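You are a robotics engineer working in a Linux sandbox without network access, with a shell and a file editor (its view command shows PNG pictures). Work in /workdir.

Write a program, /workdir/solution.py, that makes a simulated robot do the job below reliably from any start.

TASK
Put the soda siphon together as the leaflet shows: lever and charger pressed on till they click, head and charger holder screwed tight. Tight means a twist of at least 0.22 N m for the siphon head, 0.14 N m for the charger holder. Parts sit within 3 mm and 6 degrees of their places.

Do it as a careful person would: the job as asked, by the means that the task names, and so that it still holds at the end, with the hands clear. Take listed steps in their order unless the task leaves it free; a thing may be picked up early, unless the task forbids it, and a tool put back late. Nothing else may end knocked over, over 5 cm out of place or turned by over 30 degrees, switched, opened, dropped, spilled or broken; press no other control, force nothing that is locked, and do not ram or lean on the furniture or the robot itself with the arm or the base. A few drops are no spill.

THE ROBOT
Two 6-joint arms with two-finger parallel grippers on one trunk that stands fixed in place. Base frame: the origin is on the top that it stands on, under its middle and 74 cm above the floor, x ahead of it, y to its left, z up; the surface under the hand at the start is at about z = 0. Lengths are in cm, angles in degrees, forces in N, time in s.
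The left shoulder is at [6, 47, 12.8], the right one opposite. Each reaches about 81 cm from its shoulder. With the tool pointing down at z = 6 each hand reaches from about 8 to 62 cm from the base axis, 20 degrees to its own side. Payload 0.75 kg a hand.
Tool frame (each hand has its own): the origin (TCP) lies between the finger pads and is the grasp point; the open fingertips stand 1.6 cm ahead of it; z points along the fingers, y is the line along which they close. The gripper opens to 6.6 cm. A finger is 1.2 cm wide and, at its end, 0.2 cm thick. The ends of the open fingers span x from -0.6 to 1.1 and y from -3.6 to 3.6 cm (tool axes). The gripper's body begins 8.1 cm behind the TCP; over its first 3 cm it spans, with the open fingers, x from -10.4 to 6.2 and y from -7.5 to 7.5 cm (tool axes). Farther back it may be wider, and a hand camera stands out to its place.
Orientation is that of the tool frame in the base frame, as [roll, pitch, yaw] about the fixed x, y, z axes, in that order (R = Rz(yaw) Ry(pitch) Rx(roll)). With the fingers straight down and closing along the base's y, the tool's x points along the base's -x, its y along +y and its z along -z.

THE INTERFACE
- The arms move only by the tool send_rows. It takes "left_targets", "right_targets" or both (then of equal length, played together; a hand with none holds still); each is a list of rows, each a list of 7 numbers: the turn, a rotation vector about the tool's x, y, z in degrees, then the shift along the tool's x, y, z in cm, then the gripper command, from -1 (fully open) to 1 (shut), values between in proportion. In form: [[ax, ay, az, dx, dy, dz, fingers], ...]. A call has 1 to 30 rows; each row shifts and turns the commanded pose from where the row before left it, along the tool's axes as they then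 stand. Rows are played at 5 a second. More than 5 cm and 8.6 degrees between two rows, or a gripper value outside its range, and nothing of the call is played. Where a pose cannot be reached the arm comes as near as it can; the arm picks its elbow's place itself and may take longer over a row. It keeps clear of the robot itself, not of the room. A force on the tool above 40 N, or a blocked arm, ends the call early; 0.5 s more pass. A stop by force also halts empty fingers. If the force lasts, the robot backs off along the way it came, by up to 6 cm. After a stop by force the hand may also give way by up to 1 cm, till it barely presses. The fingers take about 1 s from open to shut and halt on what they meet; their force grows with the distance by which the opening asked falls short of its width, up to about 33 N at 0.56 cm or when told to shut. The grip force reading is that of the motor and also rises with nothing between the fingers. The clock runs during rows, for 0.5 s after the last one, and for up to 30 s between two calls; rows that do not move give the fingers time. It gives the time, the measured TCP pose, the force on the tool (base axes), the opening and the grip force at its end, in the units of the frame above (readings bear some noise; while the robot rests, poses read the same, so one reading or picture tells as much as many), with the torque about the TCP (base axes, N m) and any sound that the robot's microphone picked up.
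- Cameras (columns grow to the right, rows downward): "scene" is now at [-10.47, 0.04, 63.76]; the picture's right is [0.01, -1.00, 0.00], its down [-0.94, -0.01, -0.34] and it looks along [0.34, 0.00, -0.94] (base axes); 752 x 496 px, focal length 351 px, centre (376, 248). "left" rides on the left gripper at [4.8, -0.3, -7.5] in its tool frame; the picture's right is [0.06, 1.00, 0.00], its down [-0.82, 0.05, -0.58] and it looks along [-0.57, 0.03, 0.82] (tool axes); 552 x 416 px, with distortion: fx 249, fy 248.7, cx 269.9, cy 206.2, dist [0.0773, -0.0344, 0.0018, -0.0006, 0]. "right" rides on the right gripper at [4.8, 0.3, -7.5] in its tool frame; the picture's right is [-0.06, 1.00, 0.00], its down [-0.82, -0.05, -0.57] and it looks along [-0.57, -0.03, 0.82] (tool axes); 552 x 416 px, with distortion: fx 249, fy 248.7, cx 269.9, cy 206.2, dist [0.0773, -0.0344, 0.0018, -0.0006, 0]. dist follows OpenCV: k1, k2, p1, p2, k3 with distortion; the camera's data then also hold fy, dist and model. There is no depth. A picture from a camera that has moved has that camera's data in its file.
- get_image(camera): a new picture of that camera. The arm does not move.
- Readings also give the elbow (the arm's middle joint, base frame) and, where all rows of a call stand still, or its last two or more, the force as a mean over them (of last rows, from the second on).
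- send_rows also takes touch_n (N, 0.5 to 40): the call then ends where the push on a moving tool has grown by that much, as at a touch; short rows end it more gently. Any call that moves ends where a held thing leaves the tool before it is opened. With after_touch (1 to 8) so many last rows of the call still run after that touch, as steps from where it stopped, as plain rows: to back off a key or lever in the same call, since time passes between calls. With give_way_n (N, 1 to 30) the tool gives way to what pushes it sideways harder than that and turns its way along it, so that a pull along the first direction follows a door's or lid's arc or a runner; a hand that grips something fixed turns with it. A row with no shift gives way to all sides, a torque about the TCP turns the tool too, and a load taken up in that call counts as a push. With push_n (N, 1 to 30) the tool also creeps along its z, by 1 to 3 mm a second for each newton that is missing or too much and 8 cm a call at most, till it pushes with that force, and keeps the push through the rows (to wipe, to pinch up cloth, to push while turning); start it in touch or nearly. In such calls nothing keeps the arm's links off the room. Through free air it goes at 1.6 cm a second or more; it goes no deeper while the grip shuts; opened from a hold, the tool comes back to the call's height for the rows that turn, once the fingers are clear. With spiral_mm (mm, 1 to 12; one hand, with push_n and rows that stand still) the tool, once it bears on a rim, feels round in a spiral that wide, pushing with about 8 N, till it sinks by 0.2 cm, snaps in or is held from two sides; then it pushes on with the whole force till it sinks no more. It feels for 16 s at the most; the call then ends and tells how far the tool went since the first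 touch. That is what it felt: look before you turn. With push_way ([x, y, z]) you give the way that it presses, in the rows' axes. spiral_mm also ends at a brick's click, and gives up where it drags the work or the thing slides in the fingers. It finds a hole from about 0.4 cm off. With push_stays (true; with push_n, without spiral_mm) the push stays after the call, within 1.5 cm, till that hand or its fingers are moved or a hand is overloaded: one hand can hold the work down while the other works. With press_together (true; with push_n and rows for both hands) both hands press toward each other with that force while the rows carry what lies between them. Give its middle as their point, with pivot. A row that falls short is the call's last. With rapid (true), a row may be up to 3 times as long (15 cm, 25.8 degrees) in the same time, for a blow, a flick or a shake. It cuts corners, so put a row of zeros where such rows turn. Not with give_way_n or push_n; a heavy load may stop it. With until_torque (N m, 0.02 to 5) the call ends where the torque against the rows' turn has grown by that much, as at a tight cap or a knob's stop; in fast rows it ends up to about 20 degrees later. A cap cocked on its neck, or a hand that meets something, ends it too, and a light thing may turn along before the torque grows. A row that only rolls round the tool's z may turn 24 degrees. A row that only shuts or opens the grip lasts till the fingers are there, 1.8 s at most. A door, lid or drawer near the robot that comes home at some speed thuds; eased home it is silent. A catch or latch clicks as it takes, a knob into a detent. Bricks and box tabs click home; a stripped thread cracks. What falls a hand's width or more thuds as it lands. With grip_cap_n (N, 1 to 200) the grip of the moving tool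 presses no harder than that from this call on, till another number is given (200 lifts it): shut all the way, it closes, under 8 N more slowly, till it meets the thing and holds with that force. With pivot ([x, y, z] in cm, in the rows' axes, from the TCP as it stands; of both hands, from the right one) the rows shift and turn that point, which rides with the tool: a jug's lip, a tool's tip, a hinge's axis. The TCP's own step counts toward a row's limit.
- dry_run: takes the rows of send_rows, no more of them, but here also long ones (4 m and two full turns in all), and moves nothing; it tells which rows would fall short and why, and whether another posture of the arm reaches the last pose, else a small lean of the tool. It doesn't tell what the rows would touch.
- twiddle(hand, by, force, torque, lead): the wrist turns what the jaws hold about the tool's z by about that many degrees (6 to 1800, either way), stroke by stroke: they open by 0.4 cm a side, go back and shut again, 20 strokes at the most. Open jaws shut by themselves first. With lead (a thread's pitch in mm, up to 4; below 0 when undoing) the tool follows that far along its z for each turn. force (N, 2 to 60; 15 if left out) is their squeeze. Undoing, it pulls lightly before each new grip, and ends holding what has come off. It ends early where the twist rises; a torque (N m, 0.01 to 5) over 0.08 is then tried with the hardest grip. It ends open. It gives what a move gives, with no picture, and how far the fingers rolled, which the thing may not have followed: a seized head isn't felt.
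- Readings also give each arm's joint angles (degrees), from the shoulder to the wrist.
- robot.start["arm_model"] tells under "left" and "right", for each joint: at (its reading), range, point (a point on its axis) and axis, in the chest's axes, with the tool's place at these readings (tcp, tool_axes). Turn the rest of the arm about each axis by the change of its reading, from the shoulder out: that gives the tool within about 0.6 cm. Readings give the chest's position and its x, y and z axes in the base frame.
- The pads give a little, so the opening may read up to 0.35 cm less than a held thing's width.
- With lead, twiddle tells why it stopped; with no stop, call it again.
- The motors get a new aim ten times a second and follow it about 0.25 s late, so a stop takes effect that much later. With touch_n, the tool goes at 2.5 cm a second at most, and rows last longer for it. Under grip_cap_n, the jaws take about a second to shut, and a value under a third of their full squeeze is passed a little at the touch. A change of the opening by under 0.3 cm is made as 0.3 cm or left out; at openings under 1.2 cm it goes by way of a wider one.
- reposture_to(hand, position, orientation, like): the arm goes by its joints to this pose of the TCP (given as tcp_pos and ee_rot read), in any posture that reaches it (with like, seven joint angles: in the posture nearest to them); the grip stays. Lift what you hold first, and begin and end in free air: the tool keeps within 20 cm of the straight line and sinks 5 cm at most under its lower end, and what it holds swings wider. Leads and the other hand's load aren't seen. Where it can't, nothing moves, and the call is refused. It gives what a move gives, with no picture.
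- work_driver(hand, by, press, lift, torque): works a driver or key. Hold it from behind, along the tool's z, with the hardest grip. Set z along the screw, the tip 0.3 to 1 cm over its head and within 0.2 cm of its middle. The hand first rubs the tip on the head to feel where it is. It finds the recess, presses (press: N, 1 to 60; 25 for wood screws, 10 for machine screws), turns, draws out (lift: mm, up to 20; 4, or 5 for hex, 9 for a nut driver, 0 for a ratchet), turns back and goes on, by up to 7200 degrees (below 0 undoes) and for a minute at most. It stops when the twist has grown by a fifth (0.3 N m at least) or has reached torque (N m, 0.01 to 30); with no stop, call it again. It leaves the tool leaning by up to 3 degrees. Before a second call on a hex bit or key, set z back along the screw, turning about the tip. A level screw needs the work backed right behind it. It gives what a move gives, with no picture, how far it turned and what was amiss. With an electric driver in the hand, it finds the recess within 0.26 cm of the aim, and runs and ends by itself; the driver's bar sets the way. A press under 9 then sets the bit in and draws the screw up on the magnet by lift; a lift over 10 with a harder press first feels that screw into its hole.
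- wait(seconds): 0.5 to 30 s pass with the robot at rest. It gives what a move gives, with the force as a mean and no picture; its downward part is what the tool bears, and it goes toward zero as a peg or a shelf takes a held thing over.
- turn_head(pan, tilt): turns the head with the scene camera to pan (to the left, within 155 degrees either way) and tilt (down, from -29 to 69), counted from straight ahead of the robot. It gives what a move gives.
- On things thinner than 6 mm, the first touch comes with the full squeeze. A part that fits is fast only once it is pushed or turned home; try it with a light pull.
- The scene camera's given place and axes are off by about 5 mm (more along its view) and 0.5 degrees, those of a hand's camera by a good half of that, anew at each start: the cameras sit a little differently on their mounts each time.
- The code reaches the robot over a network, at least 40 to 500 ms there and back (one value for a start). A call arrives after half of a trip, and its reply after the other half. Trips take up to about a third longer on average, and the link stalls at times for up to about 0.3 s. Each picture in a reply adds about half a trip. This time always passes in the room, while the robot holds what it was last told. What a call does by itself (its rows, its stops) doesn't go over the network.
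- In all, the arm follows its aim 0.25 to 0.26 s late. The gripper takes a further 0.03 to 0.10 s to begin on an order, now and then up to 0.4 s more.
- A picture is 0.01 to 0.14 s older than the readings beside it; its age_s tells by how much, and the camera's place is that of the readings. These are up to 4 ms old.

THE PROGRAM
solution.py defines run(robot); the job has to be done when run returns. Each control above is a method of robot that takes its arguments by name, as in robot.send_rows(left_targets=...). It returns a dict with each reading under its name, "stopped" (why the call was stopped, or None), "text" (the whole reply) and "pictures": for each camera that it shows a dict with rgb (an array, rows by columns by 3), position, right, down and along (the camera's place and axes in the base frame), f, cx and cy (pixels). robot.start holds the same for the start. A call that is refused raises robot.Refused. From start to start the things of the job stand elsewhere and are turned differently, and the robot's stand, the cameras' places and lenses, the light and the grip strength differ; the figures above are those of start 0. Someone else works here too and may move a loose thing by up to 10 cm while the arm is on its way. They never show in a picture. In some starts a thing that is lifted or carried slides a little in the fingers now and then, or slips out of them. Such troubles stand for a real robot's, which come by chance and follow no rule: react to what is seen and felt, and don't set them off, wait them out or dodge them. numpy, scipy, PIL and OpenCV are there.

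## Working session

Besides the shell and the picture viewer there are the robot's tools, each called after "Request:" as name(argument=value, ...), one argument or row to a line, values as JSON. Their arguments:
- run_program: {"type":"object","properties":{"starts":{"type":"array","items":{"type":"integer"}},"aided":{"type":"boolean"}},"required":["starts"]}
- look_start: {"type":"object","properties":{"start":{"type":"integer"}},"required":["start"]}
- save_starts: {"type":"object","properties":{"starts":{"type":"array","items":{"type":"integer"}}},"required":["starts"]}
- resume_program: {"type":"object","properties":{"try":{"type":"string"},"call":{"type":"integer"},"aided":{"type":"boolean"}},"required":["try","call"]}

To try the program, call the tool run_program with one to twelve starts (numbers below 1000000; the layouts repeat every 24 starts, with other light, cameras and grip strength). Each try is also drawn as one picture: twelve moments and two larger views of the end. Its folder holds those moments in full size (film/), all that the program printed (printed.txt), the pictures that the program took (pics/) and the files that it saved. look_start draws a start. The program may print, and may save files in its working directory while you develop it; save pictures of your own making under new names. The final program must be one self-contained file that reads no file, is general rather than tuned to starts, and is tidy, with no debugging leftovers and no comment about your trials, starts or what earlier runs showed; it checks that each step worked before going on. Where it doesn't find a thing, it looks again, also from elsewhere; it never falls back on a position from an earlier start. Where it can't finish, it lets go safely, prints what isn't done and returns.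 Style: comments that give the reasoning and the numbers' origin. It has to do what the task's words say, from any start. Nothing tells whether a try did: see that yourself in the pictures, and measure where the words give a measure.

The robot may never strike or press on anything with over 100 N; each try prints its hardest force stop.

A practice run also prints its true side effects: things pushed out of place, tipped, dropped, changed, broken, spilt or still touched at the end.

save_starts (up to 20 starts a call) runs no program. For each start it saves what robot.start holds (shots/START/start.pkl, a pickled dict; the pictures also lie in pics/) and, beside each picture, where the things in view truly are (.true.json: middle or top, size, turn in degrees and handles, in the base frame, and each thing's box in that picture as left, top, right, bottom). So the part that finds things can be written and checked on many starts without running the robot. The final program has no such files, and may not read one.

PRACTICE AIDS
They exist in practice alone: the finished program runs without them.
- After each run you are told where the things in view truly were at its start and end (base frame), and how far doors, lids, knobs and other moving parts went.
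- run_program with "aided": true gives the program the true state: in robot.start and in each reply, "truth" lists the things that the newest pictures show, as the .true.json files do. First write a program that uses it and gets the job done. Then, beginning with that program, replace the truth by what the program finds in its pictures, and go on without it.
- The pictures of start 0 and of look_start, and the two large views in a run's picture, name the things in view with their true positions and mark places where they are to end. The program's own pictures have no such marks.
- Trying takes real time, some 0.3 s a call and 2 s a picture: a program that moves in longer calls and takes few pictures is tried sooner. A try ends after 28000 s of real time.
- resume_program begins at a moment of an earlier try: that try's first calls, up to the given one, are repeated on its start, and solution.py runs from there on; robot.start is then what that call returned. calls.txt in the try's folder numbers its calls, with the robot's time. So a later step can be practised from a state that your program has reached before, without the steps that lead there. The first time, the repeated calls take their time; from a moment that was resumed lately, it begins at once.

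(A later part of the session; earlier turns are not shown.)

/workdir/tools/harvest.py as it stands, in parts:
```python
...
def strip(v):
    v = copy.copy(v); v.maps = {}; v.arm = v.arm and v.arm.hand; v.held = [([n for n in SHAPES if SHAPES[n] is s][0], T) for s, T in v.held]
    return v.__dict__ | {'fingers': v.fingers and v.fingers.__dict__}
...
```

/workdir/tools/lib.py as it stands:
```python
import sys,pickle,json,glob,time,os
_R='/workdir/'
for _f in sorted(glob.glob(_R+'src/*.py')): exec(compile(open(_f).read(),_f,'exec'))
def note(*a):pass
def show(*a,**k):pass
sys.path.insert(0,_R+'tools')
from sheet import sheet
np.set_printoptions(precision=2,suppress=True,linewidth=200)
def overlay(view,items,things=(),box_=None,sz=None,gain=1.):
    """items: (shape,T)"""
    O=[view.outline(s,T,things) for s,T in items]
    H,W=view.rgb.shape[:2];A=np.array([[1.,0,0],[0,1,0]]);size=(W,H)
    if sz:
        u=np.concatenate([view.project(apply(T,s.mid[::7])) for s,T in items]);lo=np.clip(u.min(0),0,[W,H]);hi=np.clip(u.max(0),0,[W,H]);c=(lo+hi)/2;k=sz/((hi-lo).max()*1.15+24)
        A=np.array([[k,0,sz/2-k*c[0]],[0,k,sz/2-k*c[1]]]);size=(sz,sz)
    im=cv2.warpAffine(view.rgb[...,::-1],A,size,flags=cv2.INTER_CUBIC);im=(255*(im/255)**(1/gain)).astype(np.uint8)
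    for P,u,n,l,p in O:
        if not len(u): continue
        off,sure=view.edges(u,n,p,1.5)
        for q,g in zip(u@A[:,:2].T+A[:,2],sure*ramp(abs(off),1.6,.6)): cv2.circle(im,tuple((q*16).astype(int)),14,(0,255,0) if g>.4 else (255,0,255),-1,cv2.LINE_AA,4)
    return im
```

```bash
cd /workdir && cat src/l_place.py src/m_fasten.py
```

```text
# ---------------------------------------------------------------- putting the parts on

MOVE = 4.0   # what moving the bottle costs, over and above its grasp


def likeliest(misses):
    """Where the opening most likely is, given where a part has landed on the rim instead. All is along the camera's
    view, which is the less certain, and across it; the unit is the part's play in its seat."""
    spots = np.mgrid[-5:5.1:0.25, -3:3.1:0.25].reshape(2, -1).T
    odds = np.exp(-((spots / (2, 1.3)) ** 2).sum(1))
    for miss in misses:
        odds *= 1 - 0.85 * np.exp(-(norm(spots - miss, axis=1) / 1.2) ** 4)
    return spots[odds.argmax()]


def flank(view, foot):
    """The step sideways from this point to the middle of the bottle's teal flank, or None if that is not in view."""
    side, across = unit(np.cross(Z, foot - view.eye)), np.linspace(-5.5, 5.5, 111)
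    points = foot + across[:, None, None] * side + np.linspace(2, 10, 17)[:, None] * Z
    teal = np.percentile(view.amount("teal", view.project(points)), 75, axis=1)   # past fingers and lettering
    band = across[(teal > 0.5) & (abs(across - across[np.convolve(teal, np.ones(55), "same").argmax()]) < 3.7)]
    note("flank", len(band), band[[0, -1]] if len(band) else None)
    if 42 < len(band) < 72:   # where the band is narrower than the bottle, gloss has taken an edge: it tells less then
        middle, doubt = (band[0] + band[-1]) / 2, max(6.1 - np.ptp(band), 0) / 4
        return side * (middle - np.clip(middle, -doubt, doubt))


class Placer(Handler):
    def station(self, things):
        """The cheapest way to work on the bottle where it stands: one hand round its flank, camera underneath, the other
        turning freely above the head and above wherever the socket may end. Its load is the bottle's foot."""
        foot = pose(things["bottle"][:3, 3] * (1, 1, 0))
        loose = without(things, "bottle", *list(STEPS)[:4], *self.fitted)
        azimuth, tilt, high = np.mgrid[0:360:10, 70:91:10, 6.5:10.1:1].reshape(3, -1)
        tools = pose(high[:, None] * Z, aimed(azimuth, tilt)) @ pose(-0.6 * Z)
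        tops = foot @ pose(np.array([(0, 0, 17.5), *ring(SOCKET, 24)])[:, None], aimed(np.arange(0, 360, 30), 0))
        plans = []
        for arm in self.free_arms():
            turning = postures(arm.other, from_above(tops.reshape(-1, 4, 4), 4), loose, opening=5.3, load=None)[1]
            starts, costs = postures(arm, from_behind(foot @ tools, 6), {**loose, "work": foot}, opening=OPEN)
            costs += 0.5 * self.attempts * arm.random.random(len(costs))
            k = costs.argmin()   # the wrist's stop always takes one of the twelve turns
            cost = costs[k] + np.minimum(np.sort(turning.reshape(5, -1))[:, :-1], 60).mean()
            plans.append(Plan(cost, arm, None, inv(tools[k]), starts[k]))
        return min(plans, key=lambda plan: plan.cost)

    def steady(self):
        """Have one hand hold the bottle still, and give the other."""
        if not self.steadying:
            plan = self.station(self.things)
            if plan.cost == np.inf:
                raise Setback("no hand can hold the bottle where it stands")
            arm, foot = plan.arm, self.things["bottle"][:3, 3] * (1, 1, 0)
            note("steady", plan.cost, arm.hand, plan.start)
            arm.opening = OPEN
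            arm.travel(plan.start, self.things)
            for back in (3.5, 1):   # the open fingers pass the bottle by only 3 mm
                step = flank(self.look(arm), foot)
                if step is None or norm(step) > 1.2:
                    self.missing["bottle"] = self.things["bottle"]
                    raise Setback("the bottle is not where it was")
                foot = foot + step
                arm.slide(pose(foot) @ inv(plan.load) @ pose(-back * Z), pace=0.7, free=back > 3)
            if arm.reaches(pose(foot) @ inv(plan.load), 0.9, step=0.35):
                arm.grip(0, grip_cap_n=200)
            note("held", arm.width, arm.reply[arm.hand + "_grasp_force"])
            if not holds(arm, 6.1):
                self.missing["bottle"] = self.things["bottle"]
                raise Setback("the fingers are not round the bottle")
            self.steadying = arm
        return self.steadying.other

    def putters(self, name, things):
        """The arms that may put the part on. The charger wedges in its socket, so the bottle is held for it."""
        return [self.station(things).arm.other] if name == "charger" and not self.steadying else self.free_arms()

    def plan_for(self, name, things):
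        return self.plan(name, self.picks(name, things, self.putters(name, things)), on_seat(name, things), things)

    def outlook(self, spot):
        """What the steps to come would cost with the bottle at this spot: those before the head, and the rest."""
        things, costs = {**self.things, "bottle": pose(spot)}, np.zeros(2)
        for k, name in enumerate(STEPS):
            if name not in self.fitted:
                cost = self.plan_for(name, things).cost
                if cost > RELAY and name != "dip tube" and self.picks(name, things, self.arms, aside=True):
                    cost = RELAY   # only the dip tube cannot be stood anywhere else
                costs[int(k > 2)] += min(cost, 50)
            things[name] = seat_of(name, things)
            if name == "head":
                costs[1] += 2 * min(self.station(things).cost, 50)
        return costs

    def arrange(self):
        """Stand the bottle where the steps to come are easiest. That is about 41 cm from the shoulder of the arm that
        screws: near enough for its tool to point straight down, and still in the other arm's reach."""
        free, room = self.free_spots("bottle")
        spots = [self.things["bottle"][:3, 3] * (1, 1, 0)]
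        for hand in SIDE:
            near, far = (norm((free - shoulder(side))[:, :2], axis=1) for side in (hand, OTHER[hand]))
            spots += best_apart(free, np.minimum(room, 6) - 0.4 * abs(near - 41) - 0.5 * np.maximum(far - 60, 0), 7, 4.5)
        early, late = np.transpose([self.outlook(spot) for spot in spots])
        note("outlook", *[f"\n      {spot[:2]} {a:.1f} {b:.1f}" for spot, a, b in zip(spots, early, late)])
        # The bottle can be moved once more before the head goes on.
        costs = early + (late if "gasket" in self.fitted else np.minimum(late, late.min() + 2 * MOVE))
        least, best, picks = costs[0], None, self.picks("bottle", self.things, self.arms, aside=True)
        for k in np.argsort(costs):
            if costs[k] + MOVE < least:
                target = self.on_spots("bottle", laid_out("bottle", spots[k]))
                plan = self.plan("bottle", picks, target, self.things)
                if costs[k] + MOVE + plan.cost < least:
                    least, best = costs[k] + MOVE + plan.cost, (plan, target)
        if best:
            note("move bottle", least, best[1][0][0, :3, 3])
            self.put(self.take("bottle", best[0]), best[1])
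        self.arranged = True

    def vantages(self, arm, view, parts):
        """Two ways, one to each side, from here to where the camera sees much of these parts: across, then up or down.
        From right above them, the fingers and what they hold are in the way."""
        side = unit(arm.tool[:3, 1] * (1, 1, 0))
        shifts = np.mgrid[-7.5:7.6:2.5, -5:5.1:2.5, -5:2.6:2.5].reshape(3, -1).T
        steps = shifts @ np.array([np.cross(side, Z), side, Z])
        ways = pose(steps[:, None] * np.array([(1, 1, 0), (1, 1, 0.5), (1, 1, 1)])) @ arm.tool
        q, merit = arm.joints(ways), np.zeros(len(ways))
        for k in np.nonzero(in_range(q).all(1) & (abs(q - arm.q).max((1, 2)) < 45) & (shifts[:, 1] != 0))[0]:
            if arm.clearance(q[k], self.things).min() > 1:
                merit[k] = sum(imagined(view, ways[k, 2]).outline(
                    SHAPES[part], self.things[part], list(without(self.things, part).items()))[3].sum() for part in parts)
        merit /= 1 + norm(shifts, axis=1) / 8
        best = [(merit * (sign * shifts[:, 1] > 0)).argmax() for sign in (1, -1)]
        note("vantages", shifts[best].tolist(), merit[best])
        return [ways[k, ::2] for k in dict.fromkeys(best) if merit[k] > 0]

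    def line_up(self, arm, name):
        """Bring the held part over its seat and measure both in the same pictures, so that the arm's errors cancel.
        Gives the part's pose when it is home."""
        goal, base = self.carry(arm, on_seat(name, self.things)), STEPS[name].base
        turned, views, back = inv(seat_of(name, self.things)) @ goal, [self.in_hand(arm)], arm.tool
        for across, end in self.vantages(arm, views[0], {self.mark("bottle"), base}):
            arm.slide(back, across, end, free=True)
            views.append(self.in_hand(arm))
            back = across
        arm.slide(back)
        self.confirm("bottle", views, 0.25)
        goal = seat_of(name, self.things) @ turned
        if name == "holder":   # the charger may lean a little in its socket, and it is its top that has to be met
            T, share = fit(SHAPES[base], self.things[base], views, (0.05, 0.05, 0.05, 1.5, 1.5, 0.01),
                           list(without(self.things, base).items()))
            note("charger top", share, gap(self.things[base], T))
            goal = pose((share > SURE) * (apply(T, 6 * Z) - apply(self.things[base], 6 * Z)) * (1, 1, 0)) @ goal
        return goal

    def wedge(self, arm):
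        """Push the charger into its socket far enough to stand, and tell whether it went. It sinks by 0.15 to 0.4 cm for
        10 N there, and not at all on the rim."""
        heights = []
        for force in (3, 6, 9, 12):
            arm.push(-force * Z)
            heights.append(arm.tool[2, 3])
            note("   wedge", force, arm.bearing(-Z), arm.tool[:3, 3], rotvec((arm.tool @ arm.load[1])[:3, :3] @ spin(Z, -heading((arm.tool @ arm.load[1])[:3, 0]))), self.sounds)
            if heights[0] - heights[-1] > 0.3:
                break
        return heights[0] - heights[-1] > 0.1

    def insert(self, arm, name, goal):
        """Lower the held part until it rests over its seat. Where it lands on the rim, feel for the opening."""
        step, side, misses = STEPS[name], unit(arm.tool[:3, 1] * (1, 1, 0)), []
        axes, long = np.array([np.cross(side, Z), side]), step.entry > 3
        inside = step.entry - 1.2 if long else step.rest

        def offset():
            return (arm.tool @ arm.load[1] - goal)[:3, 3]

        def lower(start, end, shift):
            rim = apply(arm.load[1], max(step.entry - start, 0) * Z)   # the part's point that passes the rim
            arm.approach(pose(end * Z + shift) @ goal @ inv(arm.load[1]), -Z, start - end, point=rim)
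            note("lowered", name, axes @ shift, offset()[2], axes @ offset(), gap(goal, arm.tool @ arm.load[1])[3:])

        def peck(shift):
            arm.slide(pose((step.entry + 1.5) * Z + shift) @ goal @ inv(arm.load[1]))
            if misses and long:
                self.in_hand(arm)   # a long part swings in the fingers when its end is pushed aside
            lower(step.entry + 0.5, inside, shift)

        def entered():
            limit = max(step.most, inside + 0.3)
            if name == "charger" and self.wedge(arm):
                return True
            if offset()[2] < limit:
                self.in_hand(arm)   # the rim may have pushed it up in the fingers instead
            return offset()[2] < limit

        if name == "lever":
            # It goes on by only 0.7 cm, and a picture tells little along the line of sight. Set on the stem's top, well
            # off the middle, it shows how far out that is.
            peck(0.35 * side)
            sight = goal[:3, 3] - arm.camera(arm.q)[:3, 3]
            goal = pose(sight / sight[2] * np.clip(offset()[2] - step.entry, -0.4, 0.4)) @ goal
        for _ in range(16 if name == "lever" else 8):
            shift = step.play * likeliest(misses) @ axes
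            peck(shift)
            if entered():
                break
            misses.append(axes @ (arm.unbent @ arm.load[1] - goal)[:3, 3] / step.play)
        else:
            raise Setback(f"the {name} does not go in")
        if long:
            lower(step.rest + 0.6, step.rest, 0.5 * shift * (name != "dip tube"))
            if offset()[2] > step.most + (name == "neck tube"):   # that one is light and smooth: it drops the last bit
                raise Setback(f"the {name} sticks on its way down")

    def place(self, name):
        """Put the part on loosely, with whichever hand does it best."""
        arm = next((arm for arm in self.arms if arm.load), None)
        if not arm:
            if not self.arranged and "head" not in self.fitted:
                self.arrange()
            plan = self.plan_for(name, self.things)
            if self.steadying and plan.cost > 6:
                self.let_go()
                plan = self.plan_for(name, self.things)
            if plan.cost > RELAY and name != "dip tube" and self.relay(name, self.putters(name, self.things), plan.cost):
                return
            if not plan.arm:
                self.arranged = False
                raise Setback(f"no grasp brings the {name} to the bottle")
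            arm = self.take(name, plan)
        if name == "charger" and not self.steadying:
            self.park(arm)
            self.steady()
        goal = self.line_up(arm, name)
        self.insert(arm, name, goal)
        self.release(arm, arm.tool @ arm.load[1], 0.9)
        if not self.seated(name, self.things[name], [self.look(arm)]):
            self.missing[name] = self.things[name]
            raise Setback(f"the {name} is not seen on its seat")
        self.arranged &= name != "gasket"
        self.park(arm)


# ---------------------------------------------------------------- making the parts fast

# How each part is met from straight above: the fingertips' height over its seat, the opening, and the turns of the hand
# that are allowed (on the head the fingers have to miss socket and spout). Last, the twist (N m, as read) to which it is
# screwed. The reading includes about 0.1 of the wrist's friction, so both end at about twice what is asked.
Top = namedtuple("Top", "height opening azimuths twist")
TOPS = {
    "head": Top(1.7, 5.3, np.array([135, -45]), 0.56),
    "lever": Top(1.64, 0, np.arange(0, 360, 15), None),
    "charger": Top(4.3, 3.4, np.arange(0, 360, 15), None),
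    "holder": Top(4.6, 4.2, np.arange(0, 360, 15), 0.36),
}
BITE = 0.2   # N m; a thread that runs free reads up to 0.14
ROLL = np.eye(6)[5]


class Fastener(Placer):
    def tops(self, name):
        """The tool's poses on the part from straight above. For screwing, the wrist's axis is the part's."""
        top, seat = TOPS[name], self.things[name] if name == "head" else seat_of(name, self.things)
        return seat @ pose(top.height * Z, aimed(top.azimuths, 0)) @ pose((0 if top.twist else -PAD_X, 0, -TIP))

    def reach_down(self, arm, name, margin=2.0):
        """Bring the hand down onto the part and, unless it is shut, take hold. Tell how far it can turn clockwise."""
        top, tools, loose = TOPS[name], self.tops(name), self.around("bottle", self.things)
        starts, costs = postures(arm, from_above(tools, 4), loose, opening=top.opening)
        turns, room = np.arange(0.0, 345, 5), np.zeros(len(tools))
        for k in np.nonzero(costs < np.inf)[0] if top.twist else ():
            q = arm.joints(tools[k], np.sign(starts[k, 4])) - SIDE[arm.hand] * turns[:, None] * ROLL
            room[k] = 5 * np.argmin(in_range(q) & (arm.clearance(q, loose, opening=top.opening) > 0.5)) - 5
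        # For a press, the camera should look across the line from the head's axis to the socket, to see both.
        k = (costs + (-room if top.twist else abs(np.cos(np.radians(top.azimuths))))).argmin()
        note("reach down", name, arm.hand, costs[k], room[k], starts[k])
        if costs[k] == np.inf:
            self.let_go()
            raise Setback(f"the {name} cannot be reached from above")
        arm.opening = top.opening
        arm.travel(starts[k], self.things, margin=margin)
        self.confirm("bottle", [self.look(arm)], 0.3)
        short = arm.approach(self.tops(name)[k], -Z, 0.9)
        note("short", short, arm.tool[:3, 3], self.things["head"][:3, 3])
        if short > 0.6:
            self.missing["bottle"] = self.things["bottle"]
            raise Setback(f"the fingers met something on their way to the {name}")
        if top.opening:
            arm.grip(0, grip_cap_n=200)
            note("grip", name, arm.width, arm.reply[arm.hand + "_grasp_force"])
            if not holds(arm, GRIPS[name].width):
                self.lose(name)
                raise Setback(f"the fingers do not find the {name} on its seat")
        return room[k]

    def leave(self, arm, name):
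        """Ease off, open, and rise."""
        arm.push(0 * Z, rows=4, hold=0)
        arm.grip(TOPS[name].opening)
        arm.slide(pose(4 * Z) @ arm.tool)

    def stroke(self, arm, name, room, twists):
        """Turn the held part clockwise by up to room: briskly while it runs free, in small steps once it bites. twists
        collects the readings. Pads that slip roll off the part in the end, so a dozen steps under load end the stroke."""
        way, start, loaded = -SIDE[arm.hand], arm.q[5], 0
        arm.push(-3 * Z, hold=0)
        while (rest := room - way * (arm.aim[5] - start)) > 1.5 and loaded < 12 and twists[-1] < TOPS[name].twist:
            if max(twists[-6:]) > BITE:
                arm.play([arm.aim + 1.5 * way * ROLL])
            else:   # the head's twist grows by 0.07 N m a degree, and a stop comes 0.25 s late: 4 degrees a row at most
                count = int(min(rest, 108) / 4) + 1
                arm.play(arm.aim + np.outer(np.arange(1, count + 1) / count, min(rest, 108) * way * ROLL), until_torque=0.15)
            twists.append(max(arm.reply[arm.hand + "_torque"][2], 1.01 * BITE if arm.reply["stopped"] else 0))
            loaded += twists[-1] > BITE
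            note("   twist", arm.q[5], twists[-1], arm.other.reply[arm.other.hand + "_torque"][2], arm.tool[:3, 3], arm.width)

    def screw(self, name):
        arm, twists, goal = self.steady(), [0.0], TOPS[name].twist
        for count in range(14):   # the head takes about seven strokes, the holder four
            room = self.reach_down(arm, name, 0.5 if count else 2)
            start = arm.tool
            self.stroke(arm, name, room, twists)
            self.things[name] = self.things[name] @ turn(gap(start, arm.tool)[5] * Z)
            # A weak grip may slip short of the goal. Three quarters of it are still more than is asked.
            if twists[-1] >= goal or sum(np.greater(twists, BITE)) > 30 and sorted(twists)[-3] > 0.75 * goal:
                self.fast.add(name)
            self.leave(arm, name)
            if name in self.fast:
                return self.park(arm)
        raise Setback(f"the {name} does not come tight")

    def listen(self):
        """A snap tells that the newest push fit has gone home, a pop that one has come off again."""
        for sound in self.sounds * ("head" in self.fast):
            if sound == "snap":
                self.fast.add("charger" if "lever" in self.fast else "lever")
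            else:
                self.fast.discard("charger" if "charger" in self.fast and "holder" not in self.fitted else "lever")
            for name in self.fast.intersection(self.fitted, ("lever", "charger")):
                self.things[name] = seat_of(name, self.things)
        self.sounds.clear()

    def press(self, name):
        """Press straight down, harder and harder, until it snaps. The lever is pressed with the shut fingertips: fingers
        that open from it would pull it off again."""
        arm = self.steady()
        self.reach_down(arm, name)
        start = arm.tool[2, 3]
        for force in range(6, 48, 2 + self.attempts):
            arm.push(-force * Z)
            note("   push", force, arm.bearing(-Z), arm.reply[arm.hand + "_force"], arm.tool[:3, 3], self.sounds)
            self.listen()
            if name in self.fast:
                break
            if arm.tool[2, 3] < start - 1.3:
                self.lose(name)
                raise Setback(f"the {name} is not on its seat")
        arm.push(-2 * Z, rows=5)
        self.leave(arm, name)
        self.listen()
        if name not in self.fast:
            raise Setback(f"the {name} has not clicked")
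        self.park(arm)
```

```bash
cd /workdir && cat src/e_arm.py src/b_shape.py
```

```text
# ---------------------------------------------------------------- arms

OPEN = 6.6
PACE = np.array([0.2, 0.2, 0.15, 0.13, 0.13, 0.13])   # about how many rows a degree of each joint takes
COMPLIANCE = np.array([0.44, 0.43, 0.26, 0.6, 0.6, 4.0])   # degrees that a command leads for 1 N m read, as measured
LOADED = 0.62   # beyond its friction, a joint needs only this share of that lead

# What makes an arm's true pose differ from its reading, and the spread of each: zero of the six joints, shift and turn
# of the camera about the fingertips, give of the joints under the arm's weight, shift and tilt of the shoulder.
ZERO, MOUNT, GIVE, FOOT = (slice(k, k + 6) for k in range(0, 24, 6))
SPREAD = np.r_[1, 0.5, 0.5, 3, 2, 3, [0.03] * 3, [0.3] * 3, 0.01, 0.05, 0.1, 0.4, 0.4, 0.01, [0.2] * 3, 0.4, 0.4, 0.01]


class Setback(Exception):
    """A step did not go as planned, and may be tried again."""


def eased(count):
    t = np.arange(1, count + 1) / count
    return t - 0.6 * np.sin(2 * np.pi * t) / (2 * np.pi)


def between(a, b, t):
    """Joint angles on the way from a to b. Where the wrist stretches, its two rolls share an axis and the arm
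    could not tell them apart, so they stand still there."""
    fine = np.linspace(0, 1, 60)
    free = np.cumsum(abs(a[4] + fine * (b[4] - a[4])) > 12) + 1e-6 * fine
    roll = np.interp(t, fine, (free - free[0]) / (free[-1] - free[0]))
    return a + np.stack([t, t, t, roll, t, roll], -1) * (b - a)


def in_range(q):
    """Clear of the joints' limits, of the stretched elbow and of the stretched wrist."""
    inside = (q > LOW + (5, 5, 26, 8, 4, 6)) & (q < HIGH - (5, 4, 8, 8, 6, 6))
    return inside.all(-1) & (abs(q[..., 4]) > 18)


def shortened(way, more, reach):
    """The shortest free way through the corners of this one, the middles of its legs, and more postures. A corner costs
    two rows, and legs are checked only as needed."""
    middles = np.array([between(a, b, 0.5) for a, b in zip(way, way[1:])])
    nodes, last = list(np.r_[way, middles[in_range(middles)], more]), len(way) - 1
    cost, good = norm((np.array(nodes)[:, None] - nodes) * PACE, axis=2) + 2, {(k, k + 1) for k in range(last)}
    while True:
        before, way = dijkstra(cost.T, indices=last, return_predecessors=True)[1], [0]
        while way[-1] != last:
            way.append(before[way[-1]])
        for i, j in zip(way, way[1:]):
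            if (i, j) not in good and reach(nodes[i], nodes[j]) is not nodes[j]:
                cost[i, j] = 0
                break
            good.add((i, j))
        else:
            return np.array(nodes)[way]


class Arm:
    """Joint angles are always as read; poses are always true, as far as the calibration knows."""

    def __init__(self, robot, hand, sounds):
        self.robot, self.hand, self.sounds, self.other = robot, hand, sounds, None
        self.errors = np.zeros(24)
        self.opening = OPEN
        self.load = self.grasp = None   # the held part's name and its pose in the tool's frame, and by which grip it is held
        self.read(robot.start)
        # The camera's pose in the tool's frame: first as it is given, later as the fingertips in its pictures show it.
        self.mount = inv(forward(self.q, hand)) @ given_pose(robot.start["pictures"][hand])
        self.glimpses = []             # the views of that part since it last moved in the fingers, and its pose then
        self.snags = np.zeros((0, 6))  # postures that the arm was held up on its way to
        self.unbent = None             # the tool's last pose in a creep at which it bore next to no load
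        self.resume()
        self.random = np.random.default_rng(0)

    # ---- where it is

    def read(self, reply):
        axes = Rotation.from_euler("xyz", reply[self.hand + "_ee_rot"], degrees=True).as_matrix()
        self.q = refine(np.delete(reply[self.hand + "_joint angles"], 2),
                        pose(reply[self.hand + "_tcp_pos"], axes), self.hand)
        self.reply, self.width = reply, reply[self.hand + "_gripper_width"]

    def foot(self):
        place = pose(shoulder(self.hand))
        return nudge(place, self.errors[FOOT]) @ inv(place)

    def links(self, q):
        q = q + self.errors[ZERO]
        return self.foot() @ chain(q + self.errors[GIVE] * gravity(q, self.hand), self.hand)

    def camera(self, q):
        return self.links(q)[..., 6, :, :] @ nudge(TIPS, self.errors[MOUNT]) @ inv(TIPS) @ self.mount

    @property
    def tool(self):
        return self.links(self.q)[6]

    def joints(self, T, bend=None):
        q = backward(inv(self.foot()) @ T, self.hand, np.sign(self.q[4]) if bend is None else bend)
        return q - self.errors[GIVE] * gravity(q, self.hand) - self.errors[ZERO]

    def spheres(self, q=None):
        """The arm without its fingers, as balls in the base frame."""
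        links = self.links(self.q if q is None else q)
        return np.concatenate([np.c_[apply(links[k], b[:, :3]), b[:, 3]]
                               for k, b in ((6, HAND), (2, FOREARM), (1, UPPER_ARM))])

    def finger_spheres(self):
        local = finger_balls(self.width)
        return np.c_[apply(self.tool, local[:, :3]), local[:, 3]][local[:, 3] > 0.3]

    def clearance(self, q, things, opening=None, load=(), near=(), floor=0.0):
        """Room around the arm at joint angles q (n, 6). The load, which is the held part unless given, is meant to
        come close to the things named in near; it and the fingers may do so with the table if that is named."""
        links = self.links(q)
        fingers = finger_balls(max(self.width, self.opening) if opening is None else opening)
        rigid = np.r_[fingers, HAND]
        centres, as_read = (np.concatenate([apply(T[:, k], b[:, :3]) for k, b in ((6, rigid), (2, FOREARM), (1, UPPER_ARM))], 1)
                            for T in (links, chain(q, self.hand)))
        radii = np.r_[rigid[:, 3], FOREARM[:, 3], UPPER_ARM[:, 3]]
        a, b, c = len(fingers), len(rigid), len(rigid) + len(FOREARM)
        low = 2.0 * ("table" in near)
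        others = np.r_[self.other.spheres(), self.other.finger_spheres()]

        def apart(p, r, p2, r2):
            square = (p ** 2).sum(-1)[..., None] + (p2 ** 2).sum(-1)[..., None, :] - 2 * p @ np.swapaxes(p2, -1, -2)
            return (np.sqrt(np.maximum(square, 0)) - r2).min(-1) - r

        room = [distance([s for thing in things.items() for s in placed(*thing)], centres) - radii,
                centres[:, :c, 2] - floor + low * (np.arange(c) < a) - radii[:c],
                np.minimum(distance(STAND[:3], centres[:, :c]), distance(SHELL, as_read[:, :c]) + 0.6) - radii[:c],
                apart(centres, radii, others[:, :3], others[:, 3]),
                apart(centres[:, :b], radii[:b], centres[:, c:], radii[c:]) + 0.5,
                apart(centres[:, a:b - 3], radii[a:b - 3], centres[:, b:c], radii[b:c]) + 2.5]
        load = self.load if load == () else load
        if load:
            points = apply(links[:, 6] @ load[1], HULL[load[0]])
            solids = STAND + [s for thing in things.items() if thing[0] not in near for s in placed(*thing)]
            room += [distance(solids, points) - 0.1, points[..., 2] - floor + low,
                     apart(points, 0, others[:, :3], others[:, 3]), apart(points, 0, centres[:, c:], radii[c:])]
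            if load[0] == "bottle":   # it is carried upright: a lean of 25 degrees counts as touching
                room.append(50 * ((links[:, 6] @ load[1])[:, 2, 2:3] - 0.906))
        return np.concatenate(room, 1).min(1)

    # ---- how it moves

    def lag(self, q, slack=0):
        """How far each joint's command must lie beyond q: by its sag under the arm's weight, and by the share slack
        (-1 to 1) of its friction's dead band. Both were measured by moving the joints to and fro."""
        load = gravity(q, self.hand)
        sag = (0, -0.2, 0.1, 0, -0.05, 0) - load * (0, 0.177, 0.11, 0.8, 0.43, 0)
        return sag + slack * ((0.12, 0.47, 0.4, 0.08, 0.19, 0.17) + abs(load) * (0, 0.098, 0, 0, 0, 0))

    def effort(self):
        """The torque that each joint's motor works against, friction and all. The force is given for the wrist."""
        axes, links = lever_arms(self.q, self.hand)
        force = self.reply.get(self.hand + "_mean force", self.reply[self.hand + "_force"])
        return np.cross(axes, links[4, :3, 3] - links[:6, :3, 3]) @ force / 100 + axes @ self.reply[self.hand + "_torque"]

    def strain(self):
        """That effort as a lead of the command, and the most that friction alone accounts for."""
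        return (0, 0.3, 0, 0, 0, 0) - COMPLIANCE * self.effort(), self.lag(self.q, 1) - self.lag(self.q)

    def felt_aim(self):
        """The arm does not tell its command, but the motors' effort shows how far off that lies."""
        lead, band = self.strain()
        return self.q + self.lag(self.q) + LOADED * lead + (1 - LOADED) * np.clip(lead, -1.3 * band, 1.3 * band)

    def resume(self):
        """Take the command from the present reading alone; readings counts those that it is known from."""
        self.aim, self.readings = self.felt_aim(), 1

    def bearing(self, way):
        """With how many N the tool pushes along way at least: what shoulder or elbow do beyond their friction."""
        levers, (lead, band) = way @ np.degrees(jacobian(self.q, self.hand)[:3]) / 100, self.strain()
        return ((lead * np.sign(levers) - band) / COMPLIANCE / np.maximum(abs(levers), 0.2))[1:3].max()

    def rows(self, aims, longest=(8.5, 4.9)):
        out = []
        for a, b in zip([self.aim] + list(aims), aims):
            for count in range(1, 30):
                T = forward(np.linspace(a, b, count + 1), self.hand)
                steps = inv(T[:-1]) @ T[1:]
                rows = np.c_[rotvec(steps[:, :3, :3]), steps[:, :3, 3], [1 - 2 * self.opening / OPEN] * count]
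                if norm(rows[:, :3], axis=1).max() < longest[0] and norm(rows[:, 3:6], axis=1).max() < longest[1]:
                    break
            out += rows.tolist()
        return out

    def play(self, aims, hold=2, free=False, **options):
        """Send the arm through these commands, and give it hold rows to come to rest. In free air (free), the
        running mean that tells where its command lies gets one more value. A stop begins that mean anew, and so does a
        stall, which shows as a command more than 1.3 cm off the felt one (otherwise they agree within 1 cm)."""
        rows = self.rows(list(aims) + [aims[-1]] * hold)
        self.aim = aims[-1]
        for k in range(0, len(rows), 30):
            reply = self.robot.send_rows(**{self.hand + "_targets": rows[k:k + 30]}, **options)
            self.read(reply)
            self.other.read(reply)
            self.sounds += re.findall("snap|pop", reply.get("heard") or "")
            if reply["stopped"]:
                self.resume()
                if "torque" not in reply["stopped"]:
                    raise Setback(f"the {self.hand} arm was stopped: {reply['stopped']}")
                return
        if hold and norm(gap(*forward(np.array([self.aim, self.felt_aim()]), self.hand))[:3]) > 1.3:
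            note("STALL", self.q)
            self.resume()
        elif free:
            self.readings = min(self.readings + 1, 5)
            self.aim = self.aim + (self.felt_aim() - self.aim) / self.readings

    def follow(self, path, **options):
        """Move through these joint angles, a row each, with the commands led by the joints' lag."""
        aims, last, sag = [], self.q, self.lag(self.q)
        slack = np.clip((self.aim - last - sag) / (self.lag(last, 1) - sag), -1, 1)
        for q in path:
            slack, last = np.clip(slack + (q - last) / 0.15, -1, 1), q
            aims.append(q + self.lag(q, slack))
        self.play(aims, **options)

    def pushing(self, force):
        """The command at which the tool pushes with this force (N, base axes) where it now is."""
        lead = LOADED * COMPLIANCE * (force @ np.degrees(jacobian(self.q, self.hand)[:3])) / 100
        return self.q + lead + self.lag(self.q, np.clip(lead / 0.2, -1, 1))

    def push(self, force, rows=1, **options):
        self.play(np.linspace(self.aim, self.pushing(force), rows + 1)[1:], **options)

    def slide(self, *poses, pace=1.2, **options):
        """On straight lines through these poses, by about pace (cm) a row."""
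        path = [self.q]
        for a, b in zip((self.tool,) + poses, poses):
            step = gap(a, b)
            t = eased(int(max(norm(step[:3]) / pace, norm(step[3:]) / 5)) + 1)[:, None]
            path += list(self.joints(pose(a[:3, 3] + t * step[:3], rot(t * step[3:]) @ a[:3, :3])))
        if not ((path > LOW) & (path < HIGH)).all() or abs(np.diff(path, axis=0)).max() > 25:
            raise Setback(f"the {self.hand} arm cannot reach along that line")
        self.follow(path[1:], **options)

    def creep(self, T, way, point=(0, 0, 0), step=0.25, force=4.0):
        """Go on along way, in which the arm has just moved, until this point of the tool is where it is at pose T, or
        something holds it back with this force; tell how far is left. The command's turn is coarse (some 0.4 degrees), so
        only its place is changed, by small steps, each of which also takes back what the last one strayed."""
        point, behind, self.unbent = np.array(point, float), 0.0, self.tool
        miss = apply(T, point) - apply(self.tool, point)
        while miss @ way > 0.07 and behind < np.interp(self.bearing(way) - force, (-0.01, 0, 3, 8, 9), (2, 0.3, 0.05, 0.05, 0)):
            ahead = min(miss @ way, step)
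            shift = ahead * way + np.clip(0.8 * (miss - (miss @ way) * way), -0.2, 0.2)
            # The base joint moves the tool sideways alone, so its dead band has to be crossed on purpose.
            swing = jacobian(self.q, self.hand)[:3, 0]
            turn_ = shift @ swing / (swing @ swing)
            if abs(turn_) > 0.04:
                shift += swing * np.clip(0.1 * np.sign(turn_) - (self.aim - self.q)[0], *sorted((0, 0.2 * np.sign(turn_))))
            self.play([backward(pose(shift) @ forward(self.aim, self.hand), self.hand, np.sign(self.aim[4]))])
            before, miss = miss, apply(T, point) - apply(self.tool, point)
            behind = max(0.0, behind + max(ahead, 0.15) - (before - miss) @ way - 0.08)
            if self.bearing(way) < 4:
                self.unbent = self.tool
            note("   creep", miss, behind, gap(self.tool, T)[3:], self.bearing(way))
        if behind >= 2:
            self.resume()   # held up with nothing felt: the controller has not taken those steps
        return miss @ way

    def reaches(self, T, within, **options):
        """Creep along the fingers to the pose T, and tell whether it came this close; if not, T is shunned from now on."""
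        arrived = self.creep(T, self.tool[:3, 2], **options) < within
        if self.bearing(self.tool[:3, 2]) > 4:   # fingers that bear on the table would jam as they shut
            self.push(0 * Z)
        self.snags = self.snags if arrived else np.r_[self.snags, [self.joints(T)]]
        return arrived

    def approach(self, T, way, last=0.5, **options):
        """Along way to the pose T: quickly, then the last stretch (cm) with care."""
        self.slide(pose(-last * way) @ T, pace=0.8)
        return self.creep(T, way, **options)

    def route(self, goal, things, margin=2.0, **options):
        """Corners of a free way to the goal. From each end a tree of free legs grows toward postures above or behind that
        end, then toward ever wilder random ones, until the two meet."""
        ends = np.array([self.q, goal])
        least = self.clearance(ends, things, **options)

        def reach(a, b):
            """b, if the way there is free; else a posture a little short of what is in the way."""
            q = between(a, b, np.linspace(0, 1, int(2.5 * norm((b - a) * PACE)) + 3))
            # Near its two ends the way may be as tight as the ends themselves.
            allowed = (least - 0.15 + 0.5 * np.maximum(norm((q[:, None] - ends) * PACE, axis=2) - 0.5, 0)).min(1)
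            free = self.clearance(q, things, **options) > np.minimum(allowed, margin)
            return b if free.all() else q[int(0.75 * free.argmin())]

        def grow(tree, target):
            way = tree[norm(([way[-1] for way in tree] - target) * PACE, axis=1).argmin()]
            q = reach(way[-1], target)
            if q is target or in_range(q) and abs(q - way[-1]).max() > 2:
                tree.append(way + [q])
            return tree[-1][-1] is q

        if reach(self.q, goal) is goal:
            return ends
        up, back = np.array([(4, 0), (0, 5), (5, 5), (10, 0), (12, 5), (18, 0), (20, 8)]).T[:, :, None]
        near = np.stack([self.joints(pose(up * Z) @ self.links(q)[6] @ pose(-back * Z), np.sign(q[4])) for q in ends], 1)
        near, trees = near.reshape(-1, 6), ([[self.q]], [[goal]])
        for k in range(3000):
            own, other = trees[k % 2], trees[1 - k % 2]
            wide = np.array([25, 25, 30, 30, 35, 50]) * min(0.5 + k / 100, 1.6) * self.random.random()
            target = near[k] if k < len(near) else own[self.random.integers(len(own))][-1] + wide * self.random.normal(size=6)
            if in_range(target) and grow(own, target) and grow(other, own[-1][-1]) and other[-1][-1] is own[-1][-1]:
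                return shortened(np.array(trees[0][-1] + trees[1][-1][-2::-1]), near[in_range(near)], reach)
        raise Setback(f"the {self.hand} arm finds no free way")

    def travel(self, goal, things, **options):
        corners, path = self.route(goal, things, **options), []
        for a, b in zip(corners, corners[1:]):
            T = forward(between(a, b, np.linspace(0, 1, 21)), self.hand)
            steps = inv(T[:-1]) @ T[1:]
            count = 20 * max(norm(steps[:, :3, 3], axis=1).max() / 2.8, norm(rotvec(steps[:, :3, :3]), axis=1).max() / 5.3)
            path += [*between(a, b, eased(int(count) + 2)), b]
        self.follow(path, free=True)

    def grip(self, opening, **options):
        self.opening = opening
        self.play([self.aim], hold=3, **options)


# ---------------------------------------------------------------- shapes

class Shape:
    """A surface made of skins, each a stack of rings with one paint for every band between two rings."""

    def __init__(self, *skins, grain=0.25):
        quads, paints, edges = [], [], []
        for rings, paint in skins:
            after = np.roll(rings, -1, axis=1)
            bands, sides = len(rings) - 1, rings.shape[1]
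            face = len(paints) + np.arange(bands * sides).reshape(bands, sides)
            quads += list(np.stack([rings[:-1], after[:-1], after[1:], rings[1:]], 2).reshape(-1, 4, 3))
            paints += list(np.repeat(paint.split() * (bands if " " not in paint else 1), sides))
            edges += zip(rings[1:-1].reshape(-1, 3), after[1:-1].reshape(-1, 3), face[1:].ravel(), face[:-1].ravel())
            edges += zip(rings[:-1].reshape(-1, 3), rings[1:].reshape(-1, 3),
                         np.roll(face, 1, axis=1).ravel(), face.ravel())
        self.quads, self.paint = np.array(quads), np.array(paints)
        self.normals = unit(np.cross(self.quads[:, 2] - self.quads[:, 0], self.quads[:, 3] - self.quads[:, 1]))
        # Every edge is cut into short pieces; each knows the faces to its left and to its right.
        a, b, left, right = map(np.array, zip(*edges))
        count = np.maximum(1, np.round(norm(b - a, axis=1) / grain)).astype(int)
        which = np.repeat(np.arange(len(a)), count)
        along = np.concatenate([(np.arange(n) + 0.5) / n for n in count])[:, None]
        self.mid = a[which] + along * (b - a)[which]
        self.run = ((b - a) / count[:, None])[which]
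        self.left, self.right = left[which], right[which]
        corners = self.quads.reshape(-1, 3)
        self.centre = (corners.min(0) + corners.max(0)) / 2
        self.radius = norm(corners - self.centre, axis=1).max()

    def facing(self, eye):
        return ((eye - self.quads[:, 0]) * self.normals).sum(1) > 0

    def hides(self, eye, points, slack=0.12):
        """Which points lie behind this shape as seen from eye (all in the shape's own frame)."""
        front = self.facing(eye)
        quads, rays = self.quads[front] - eye, points - eye
        inside = np.ones((len(rays), len(quads)), bool)
        for k in range(4):
            inside &= rays @ np.cross(quads[:, k], quads[:, (k + 1) % 4]).T <= 1e-9
        i, j = np.nonzero(inside)
        normals = self.normals[front][j]
        share = (quads[j, 0] * normals).sum(1) / np.minimum((rays[i] * normals).sum(1), -1e-9)
        hidden = np.zeros(len(rays), bool)
        hidden[i[(share > 0) & ((1 - share) * norm(rays[i], axis=1) > slack)]] = True
        return hidden

    def outline(self, eye):
        """The visible edge pieces: place, run, outward direction, paint inside and paint outside ("" if unknown)."""
        front = self.facing(eye)
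        a, b = front[self.left], front[self.right]
        pick = np.nonzero((a != b) | (a & b & (self.paint[self.left] != self.paint[self.right])))[0]
        mid, a, b = self.mid[pick], a[pick], b[pick]
        run = self.run[pick] * np.where(a, 1, -1)[:, None]
        out = unit(np.cross(run, eye - mid))
        inner = self.paint[np.where(a, self.left[pick], self.right[pick])]
        outer = np.where(a & b, self.paint[self.right[pick]], "")
        seen = ~self.hides(eye, mid + 0.02 * out * (outer == "")[:, None])
        return mid[seen], run[seen], out[seen], inner[seen], outer[seen]


def lathe(profile, paint, at=(0, 0, 0), sides=32):
    """A skin of revolution; the profile (radius, height) runs from the bottom outward, up, and inward."""
    r, z = np.array(profile, float).T[:, :, None]
    a = np.arange(sides) * 2 * np.pi / sides
    r = r * (1 + 0.33 * (np.pi / sides) ** 2)  # the polygon's mean radius is the circle's
    return np.stack([r * np.cos(a), r * np.sin(a), z + 0 * a], -1) + at, paint


def sweep(path, section, paint):
    """A skin with closed ends along a path in the y-z plane; section holds (along x, across) for its corners."""
    path = np.array(path, float)
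    ways = unit(np.diff(path, axis=0))
    across = np.cross(unit(np.r_[ways[:1], ways[:-1] + ways[1:], ways[-1:]]), X)
    section = np.array(section, float)
    rings = path[:, None] + section[:, :1] * X + section[:, 1:] * across[:, None]
    return np.r_[rings[:1] * 0 + path[0], rings, rings[:1] * 0 + path[-1]], paint


def oblong(a, b):
    return np.array([(1, -1), (1, 1), (-1, 1), (-1, -1)]) * (a / 2, b / 2)


def box(size, foot, paint):
    return sweep([foot, np.add(foot, size[2] * Z)], oblong(*size[:2]), paint)


def slabs(sections, paint):
    """A skin along y with closed ends; each section holds y, the width, and the heights of its bottom and top."""
    rings = np.array([[(-w / 2, y, low), (-w / 2, y, high), (w / 2, y, high), (w / 2, y, low)] for y, w, low, high in sections])
    ends = rings * 0 + rings.mean(1, keepdims=True)
    return np.r_[ends[:1], rings, ends[-1:]], paint


def hoop(radius, sides=12):
    a = np.arange(sides) * 2 * np.pi / sides
    return radius * np.c_[np.cos(a), np.sin(a)]


# The parts as measured in close pictures, each upright as it is in the finished siphon, origin under its axis.
# Faces painted "any" mirror their surroundings or lie in shade; their edges are not looked for.
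SOCKET = 3.42
BOTTLE = [(0, 0), (3.1, 0), (3.1, 0.9), (3, 0.9), (3, 11), (2.93, 11.95), (2.49, 13), (1.44, 13.55), (1.44, 15.4),
          (1.15, 15.4), (1.15, 12), (0, 12)]
SHAPES = {
    "bottle": Shape(lathe(BOTTLE, "any black any any any any any any white any any"), grain=0.3),
    # The same by its glossy flank, which is less exact, but shows whatever has been put on the neck.
    "flank": Shape(lathe(BOTTLE, "any black any teal teal teal teal any any any any"), grain=0.4),
    "mouth": Shape(lathe([(1.44, 15), (1.44, 15.4), (1.15, 15.4), (1.15, 15)], "any white any")),
    "neck tube": Shape(lathe([(0.73, 0), (1, 0), (1, 4.66), (1.39, 4.66), (1.39, 4.8), (0.73, 4.8), (0.73, 0)],
                             "pale pale pale white white any")),
    "dip tube": Shape(lathe([(0, 0), (0.39, 0), (0.39, 13), (0.65, 13.75), (1.37, 13.75), (1.37, 13.95), (0.48, 13.95),
                             (0.48, 15.3), (0, 15.3)], "pale pale grey grey grey grey grey grey"), grain=0.4),
    "gasket": Shape(lathe([(0.56, 0), (1.34, 0), (1.34, 0.8), (0.56, 0.8), (0.56, 0)], "red")),
    "head": Shape(lathe([(0, 0), (2.05, 0), (2.05, 2.4), (1.82, 4.3), (1, 4.5), (0, 4.6)], "any any any white white"),
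                  lathe([(0, 2.6), (1.15, 2.6), (1.15, 3.6), (0.94, 3.6), (0.94, 4.67), (0.54, 4.67), (0.54, 3.6),
                         (0, 3.6)], "any any any gold gold any any", SOCKET * X, 24),
                  box((1, 1.5, 1), (2.2, 0, 2.6), "any"), box((0.78, 0.78, 1.1), (0, 0, 4.4), "any"),
                  sweep([(0, -1.7, 3.46), (0, -4.15, 3.39), (0, -5.47, 1.33)], hoop(0.53), "black")),
    "lever": Shape(slabs([(-0.78, 1.56, 0, 1.52), (-0.68, 1.56, 0, 1.63), (0.78, 1.56, 0, 1.63), (0.79, 1.56, 1.04, 1.63),
                          (1.2, 1.56, 1.04, 1.63), (1.3, 1.38, 1.18, 1.63), (5.16, 1.38, 0.07, 0.52), (5.28, 1.38, 0.45, 0.49)],
                         "black")),
    "charger": Shape(lathe([(0, 0), (0.42, 0), (0.42, 1.02), (0.89, 2.02), (0.89, 6.08), (0.65, 6.37), (0, 6.5)],
                           "gold", sides=24)),
    "holder": Shape(lathe([(0, 6), (1, 6), (1, 0), (1.31, 0), (1.35, 6.45), (1.14, 7), (0, 7)],
                          "black black black black black any", sides=24)),
    "block": Shape(box((19, 7, 3), (0, 0, 0), "any any birch"), grain=0.5),
    "leaflet": Shape(sweep([(0, 0, 0.1), (0, 15, 26.2)], oblong(42, 0.3), "paper"), grain=1.5),
}
```

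```bash
cd /workdir && ls; ls runs 2>/dev/null | tail -5; cat tools/lg.sh; cat tools/t_job.py | head -80; grep -l "left the\|leaves\|slipped\|has left" -r --include=printed.txt . | head -20
```

```text
__pycache__
bak
exp
pics
runs
shots
solution.py
src
start0
tools
view
046_start143
046_start155
046_start157
046_start161
046_start162
#!/bin/bash
# lg.sh run first last [all]
f=/workdir/runs/$1/log.txt
if [ -n "$4" ]; then p="stops so far.*stops so far..$\|   review\|SAVE"; else p="   creep\|   twist\|   review\|SAVE\|TEXT"; fi
grep -v "^      \[" $f | awk -v a=${2:-0} -v b=${3:-99999} '$1>=a && $1<=b' | grep -v "$p" | sed 's/  */ /g; s/\[ /[/g; s/ \]/]/g; s/\b0\.\([0-9]\)/.\1/g' | cut -c1-170
"""the whole job on the stand-in, with perception replaced by the model"""
import sys;sys.path.insert(0,'/workdir/tools')
import lib
from lib import *
from mock import Mock
L=pickle.load(open('/workdir/view/layouts.pkl','rb'))
LOG=[]
def note(*a): LOG.append(" ".join(f"{x:.2f}" if isinstance(x,float) else str(x) for x in a))
lib.note=note;lib.save=lambda *a:None;lib.flank=lambda v,f:np.zeros(3);lib.print=lambda *a:None
_fit=lib.fit
lib.fit=lambda shape,T,*a,**k:(T,.8)
class J(Job):
    def review(self): pass
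    def wedge(self,arm): return True
    def take(self,name,plan): self.robot.last=plan.grip;return super().take(name,plan)
    def press(self,name):
        arm=self.steady();self.reach_down(arm,name);self.sounds.append('snap');self.leave(arm,name);self.listen();self.park(arm)
def one(a):
    s,seed,moved=a;np.random.seed(s*100+seed);LOG.clear();t=time.time()
    m=Mock(pickle.load(open(f'/workdir/shots/{s}/start.pkl','rb')));j=J(m);j.things=dict(L[s]);m.job=j
    flip=j.things['leaflet'][0,3]<0
    j.table=(GRID[...,0]<21 if flip else GRID[...,0]>-9)
    for a in j.arms:
        a.q=m.q[a.hand]=a.joints(pose((27,44*SIDE[a.hand],29),aimed(-20*SIDE[a.hand],0)),1);a.aim=m.qc[a.hand]=a.q+a.lag(a.q);m.cmd[a.hand]=forward(a.aim,a.hand)
    for a in j.arms: a.read(m.reply())
    if moved:
        for n in np.random.choice(list(GRIPS),moved,replace=False):
            if n=='dip tube': continue
            sp,room=j.free_spots(n);sp=sp[norm(sp-j.things[n][:3,3],axis=1)<10]
            j.things[n]=pose(sp[np.random.randint(len(sp))],rot(np.random.uniform(0,360)*Z))@RESTS[n][0]
    try: j.assemble();j.finish()
    except Exception:
        import traceback;note('EXC',traceback.format_exc())
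    open(f'/workdir/view/mock{s}.txt','w').write("\n".join(LOG))
    out=f'{s:2d} {"OK " if not list(j.steps_left()) else "BAD"} {time.time()-t:3.0f}s calls {m.n} pics {m.pics} T {m.t:.0f} '
    for l in LOG:
        w=l.split()
        if w[0]=='take': k=3 if w[2]=='tube' else 2;out+=f'{w[1][:3]}:{w[k+1][0]}{float(w[k]):.0f} '
        if w[0]=='move': out+='MOVE'+l[l.index('['):].replace(' ',',').replace(',,',',')[:-1].rsplit(',',1)[0]+' '
        if w[0]=='relay': out+='RELAY '
        if w[0]=='steady': out+=f'H:{w[2][0]}{float(w[1]):.0f} '
        if w[0] in('SETBACK','EXC'): out+='\n     !'+l[-300:]+' '
    return out
if __name__=='__main__':
    from multiprocessing import Pool
    seed,moved=int(sys.argv[1]),int(sys.argv[2])
    for o in Pool(2).imap(one,[(int(s),seed,moved) for s in sys.argv[3:] or range(24)]): print(o,flush=True)
./runs/046_start155/printed.txt
./runs/046_start143/printed.txt
./runs/039_start61/printed.txt
./runs/043_start130/printed.txt
./runs/037_start24/printed.txt
```

```bash
cd /workdir && for r in 046_start155 046_start143 039_start61 043_start130 037_start24; do echo == $r; grep -n "stopped" runs/$r/printed.txt | cut -c1-260; done; ls runs/046_start155 | head -30; grep -h "in hand dip tube" runs/04*/log.txt | sed 's/  */ /g' | awk '{print}' | python3 -c "
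import sys,re
for l in sys.stdin:
    n=[float(x) for x in re.findall(r'-?\d+\.?\d*',l)]
    if len(n)>=16 and (max(map(abs,n[4:7]))>.4 or n[3]>max(n[2]+.15,.5)): print(l.strip())
"
```

```text
== 046_start155
1:Setback: the left arm was stopped: stopped in row 5 (left hand): the held thing left the tool; the commanded pose is now the measured one
3:Setback: the left arm was stopped: stopped in row 8 (left hand): the held thing left the tool; the commanded pose is now the measured one
== 046_start143
4:Setback: the right arm was stopped: stopped in row 11 (right hand): the held thing left the tool; the commanded pose is now the measured one
== 039_start61
1:Setback: the left arm was stopped: stopped in row 5 (left hand): the held thing left the tool; the commanded pose is now the measured one
3:Setback: the left arm was stopped: stopped in row 7 (left hand): the held thing left the tool; the commanded pose is now the measured one
== 043_start130
1:Setback: the left arm was stopped: stopped in row 7 (left hand): the held thing left the tool; the commanded pose is now the measured one
== 037_start24
5:Setback: the right arm was stopped: stopped in row 4 (right hand): the held thing left the tool; the commanded pose is now the measured one
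calls.pkl
calls.txt
film
film.png
log.txt
pics
printed.txt
shown.pkl
solution.py
state_10_0.pkl
state_11_0.pkl
state_11_1.pkl
state_11_2.pkl
state_8_0.pkl
state_9_0.pkl
107 in hand dip tube 0.62 0.38 0.72 [ 0.03 -0.04 -0.04 0.12 0.07 -0.02] [-0. -0.03 1.13 0.11 0.04 -0. ]
```

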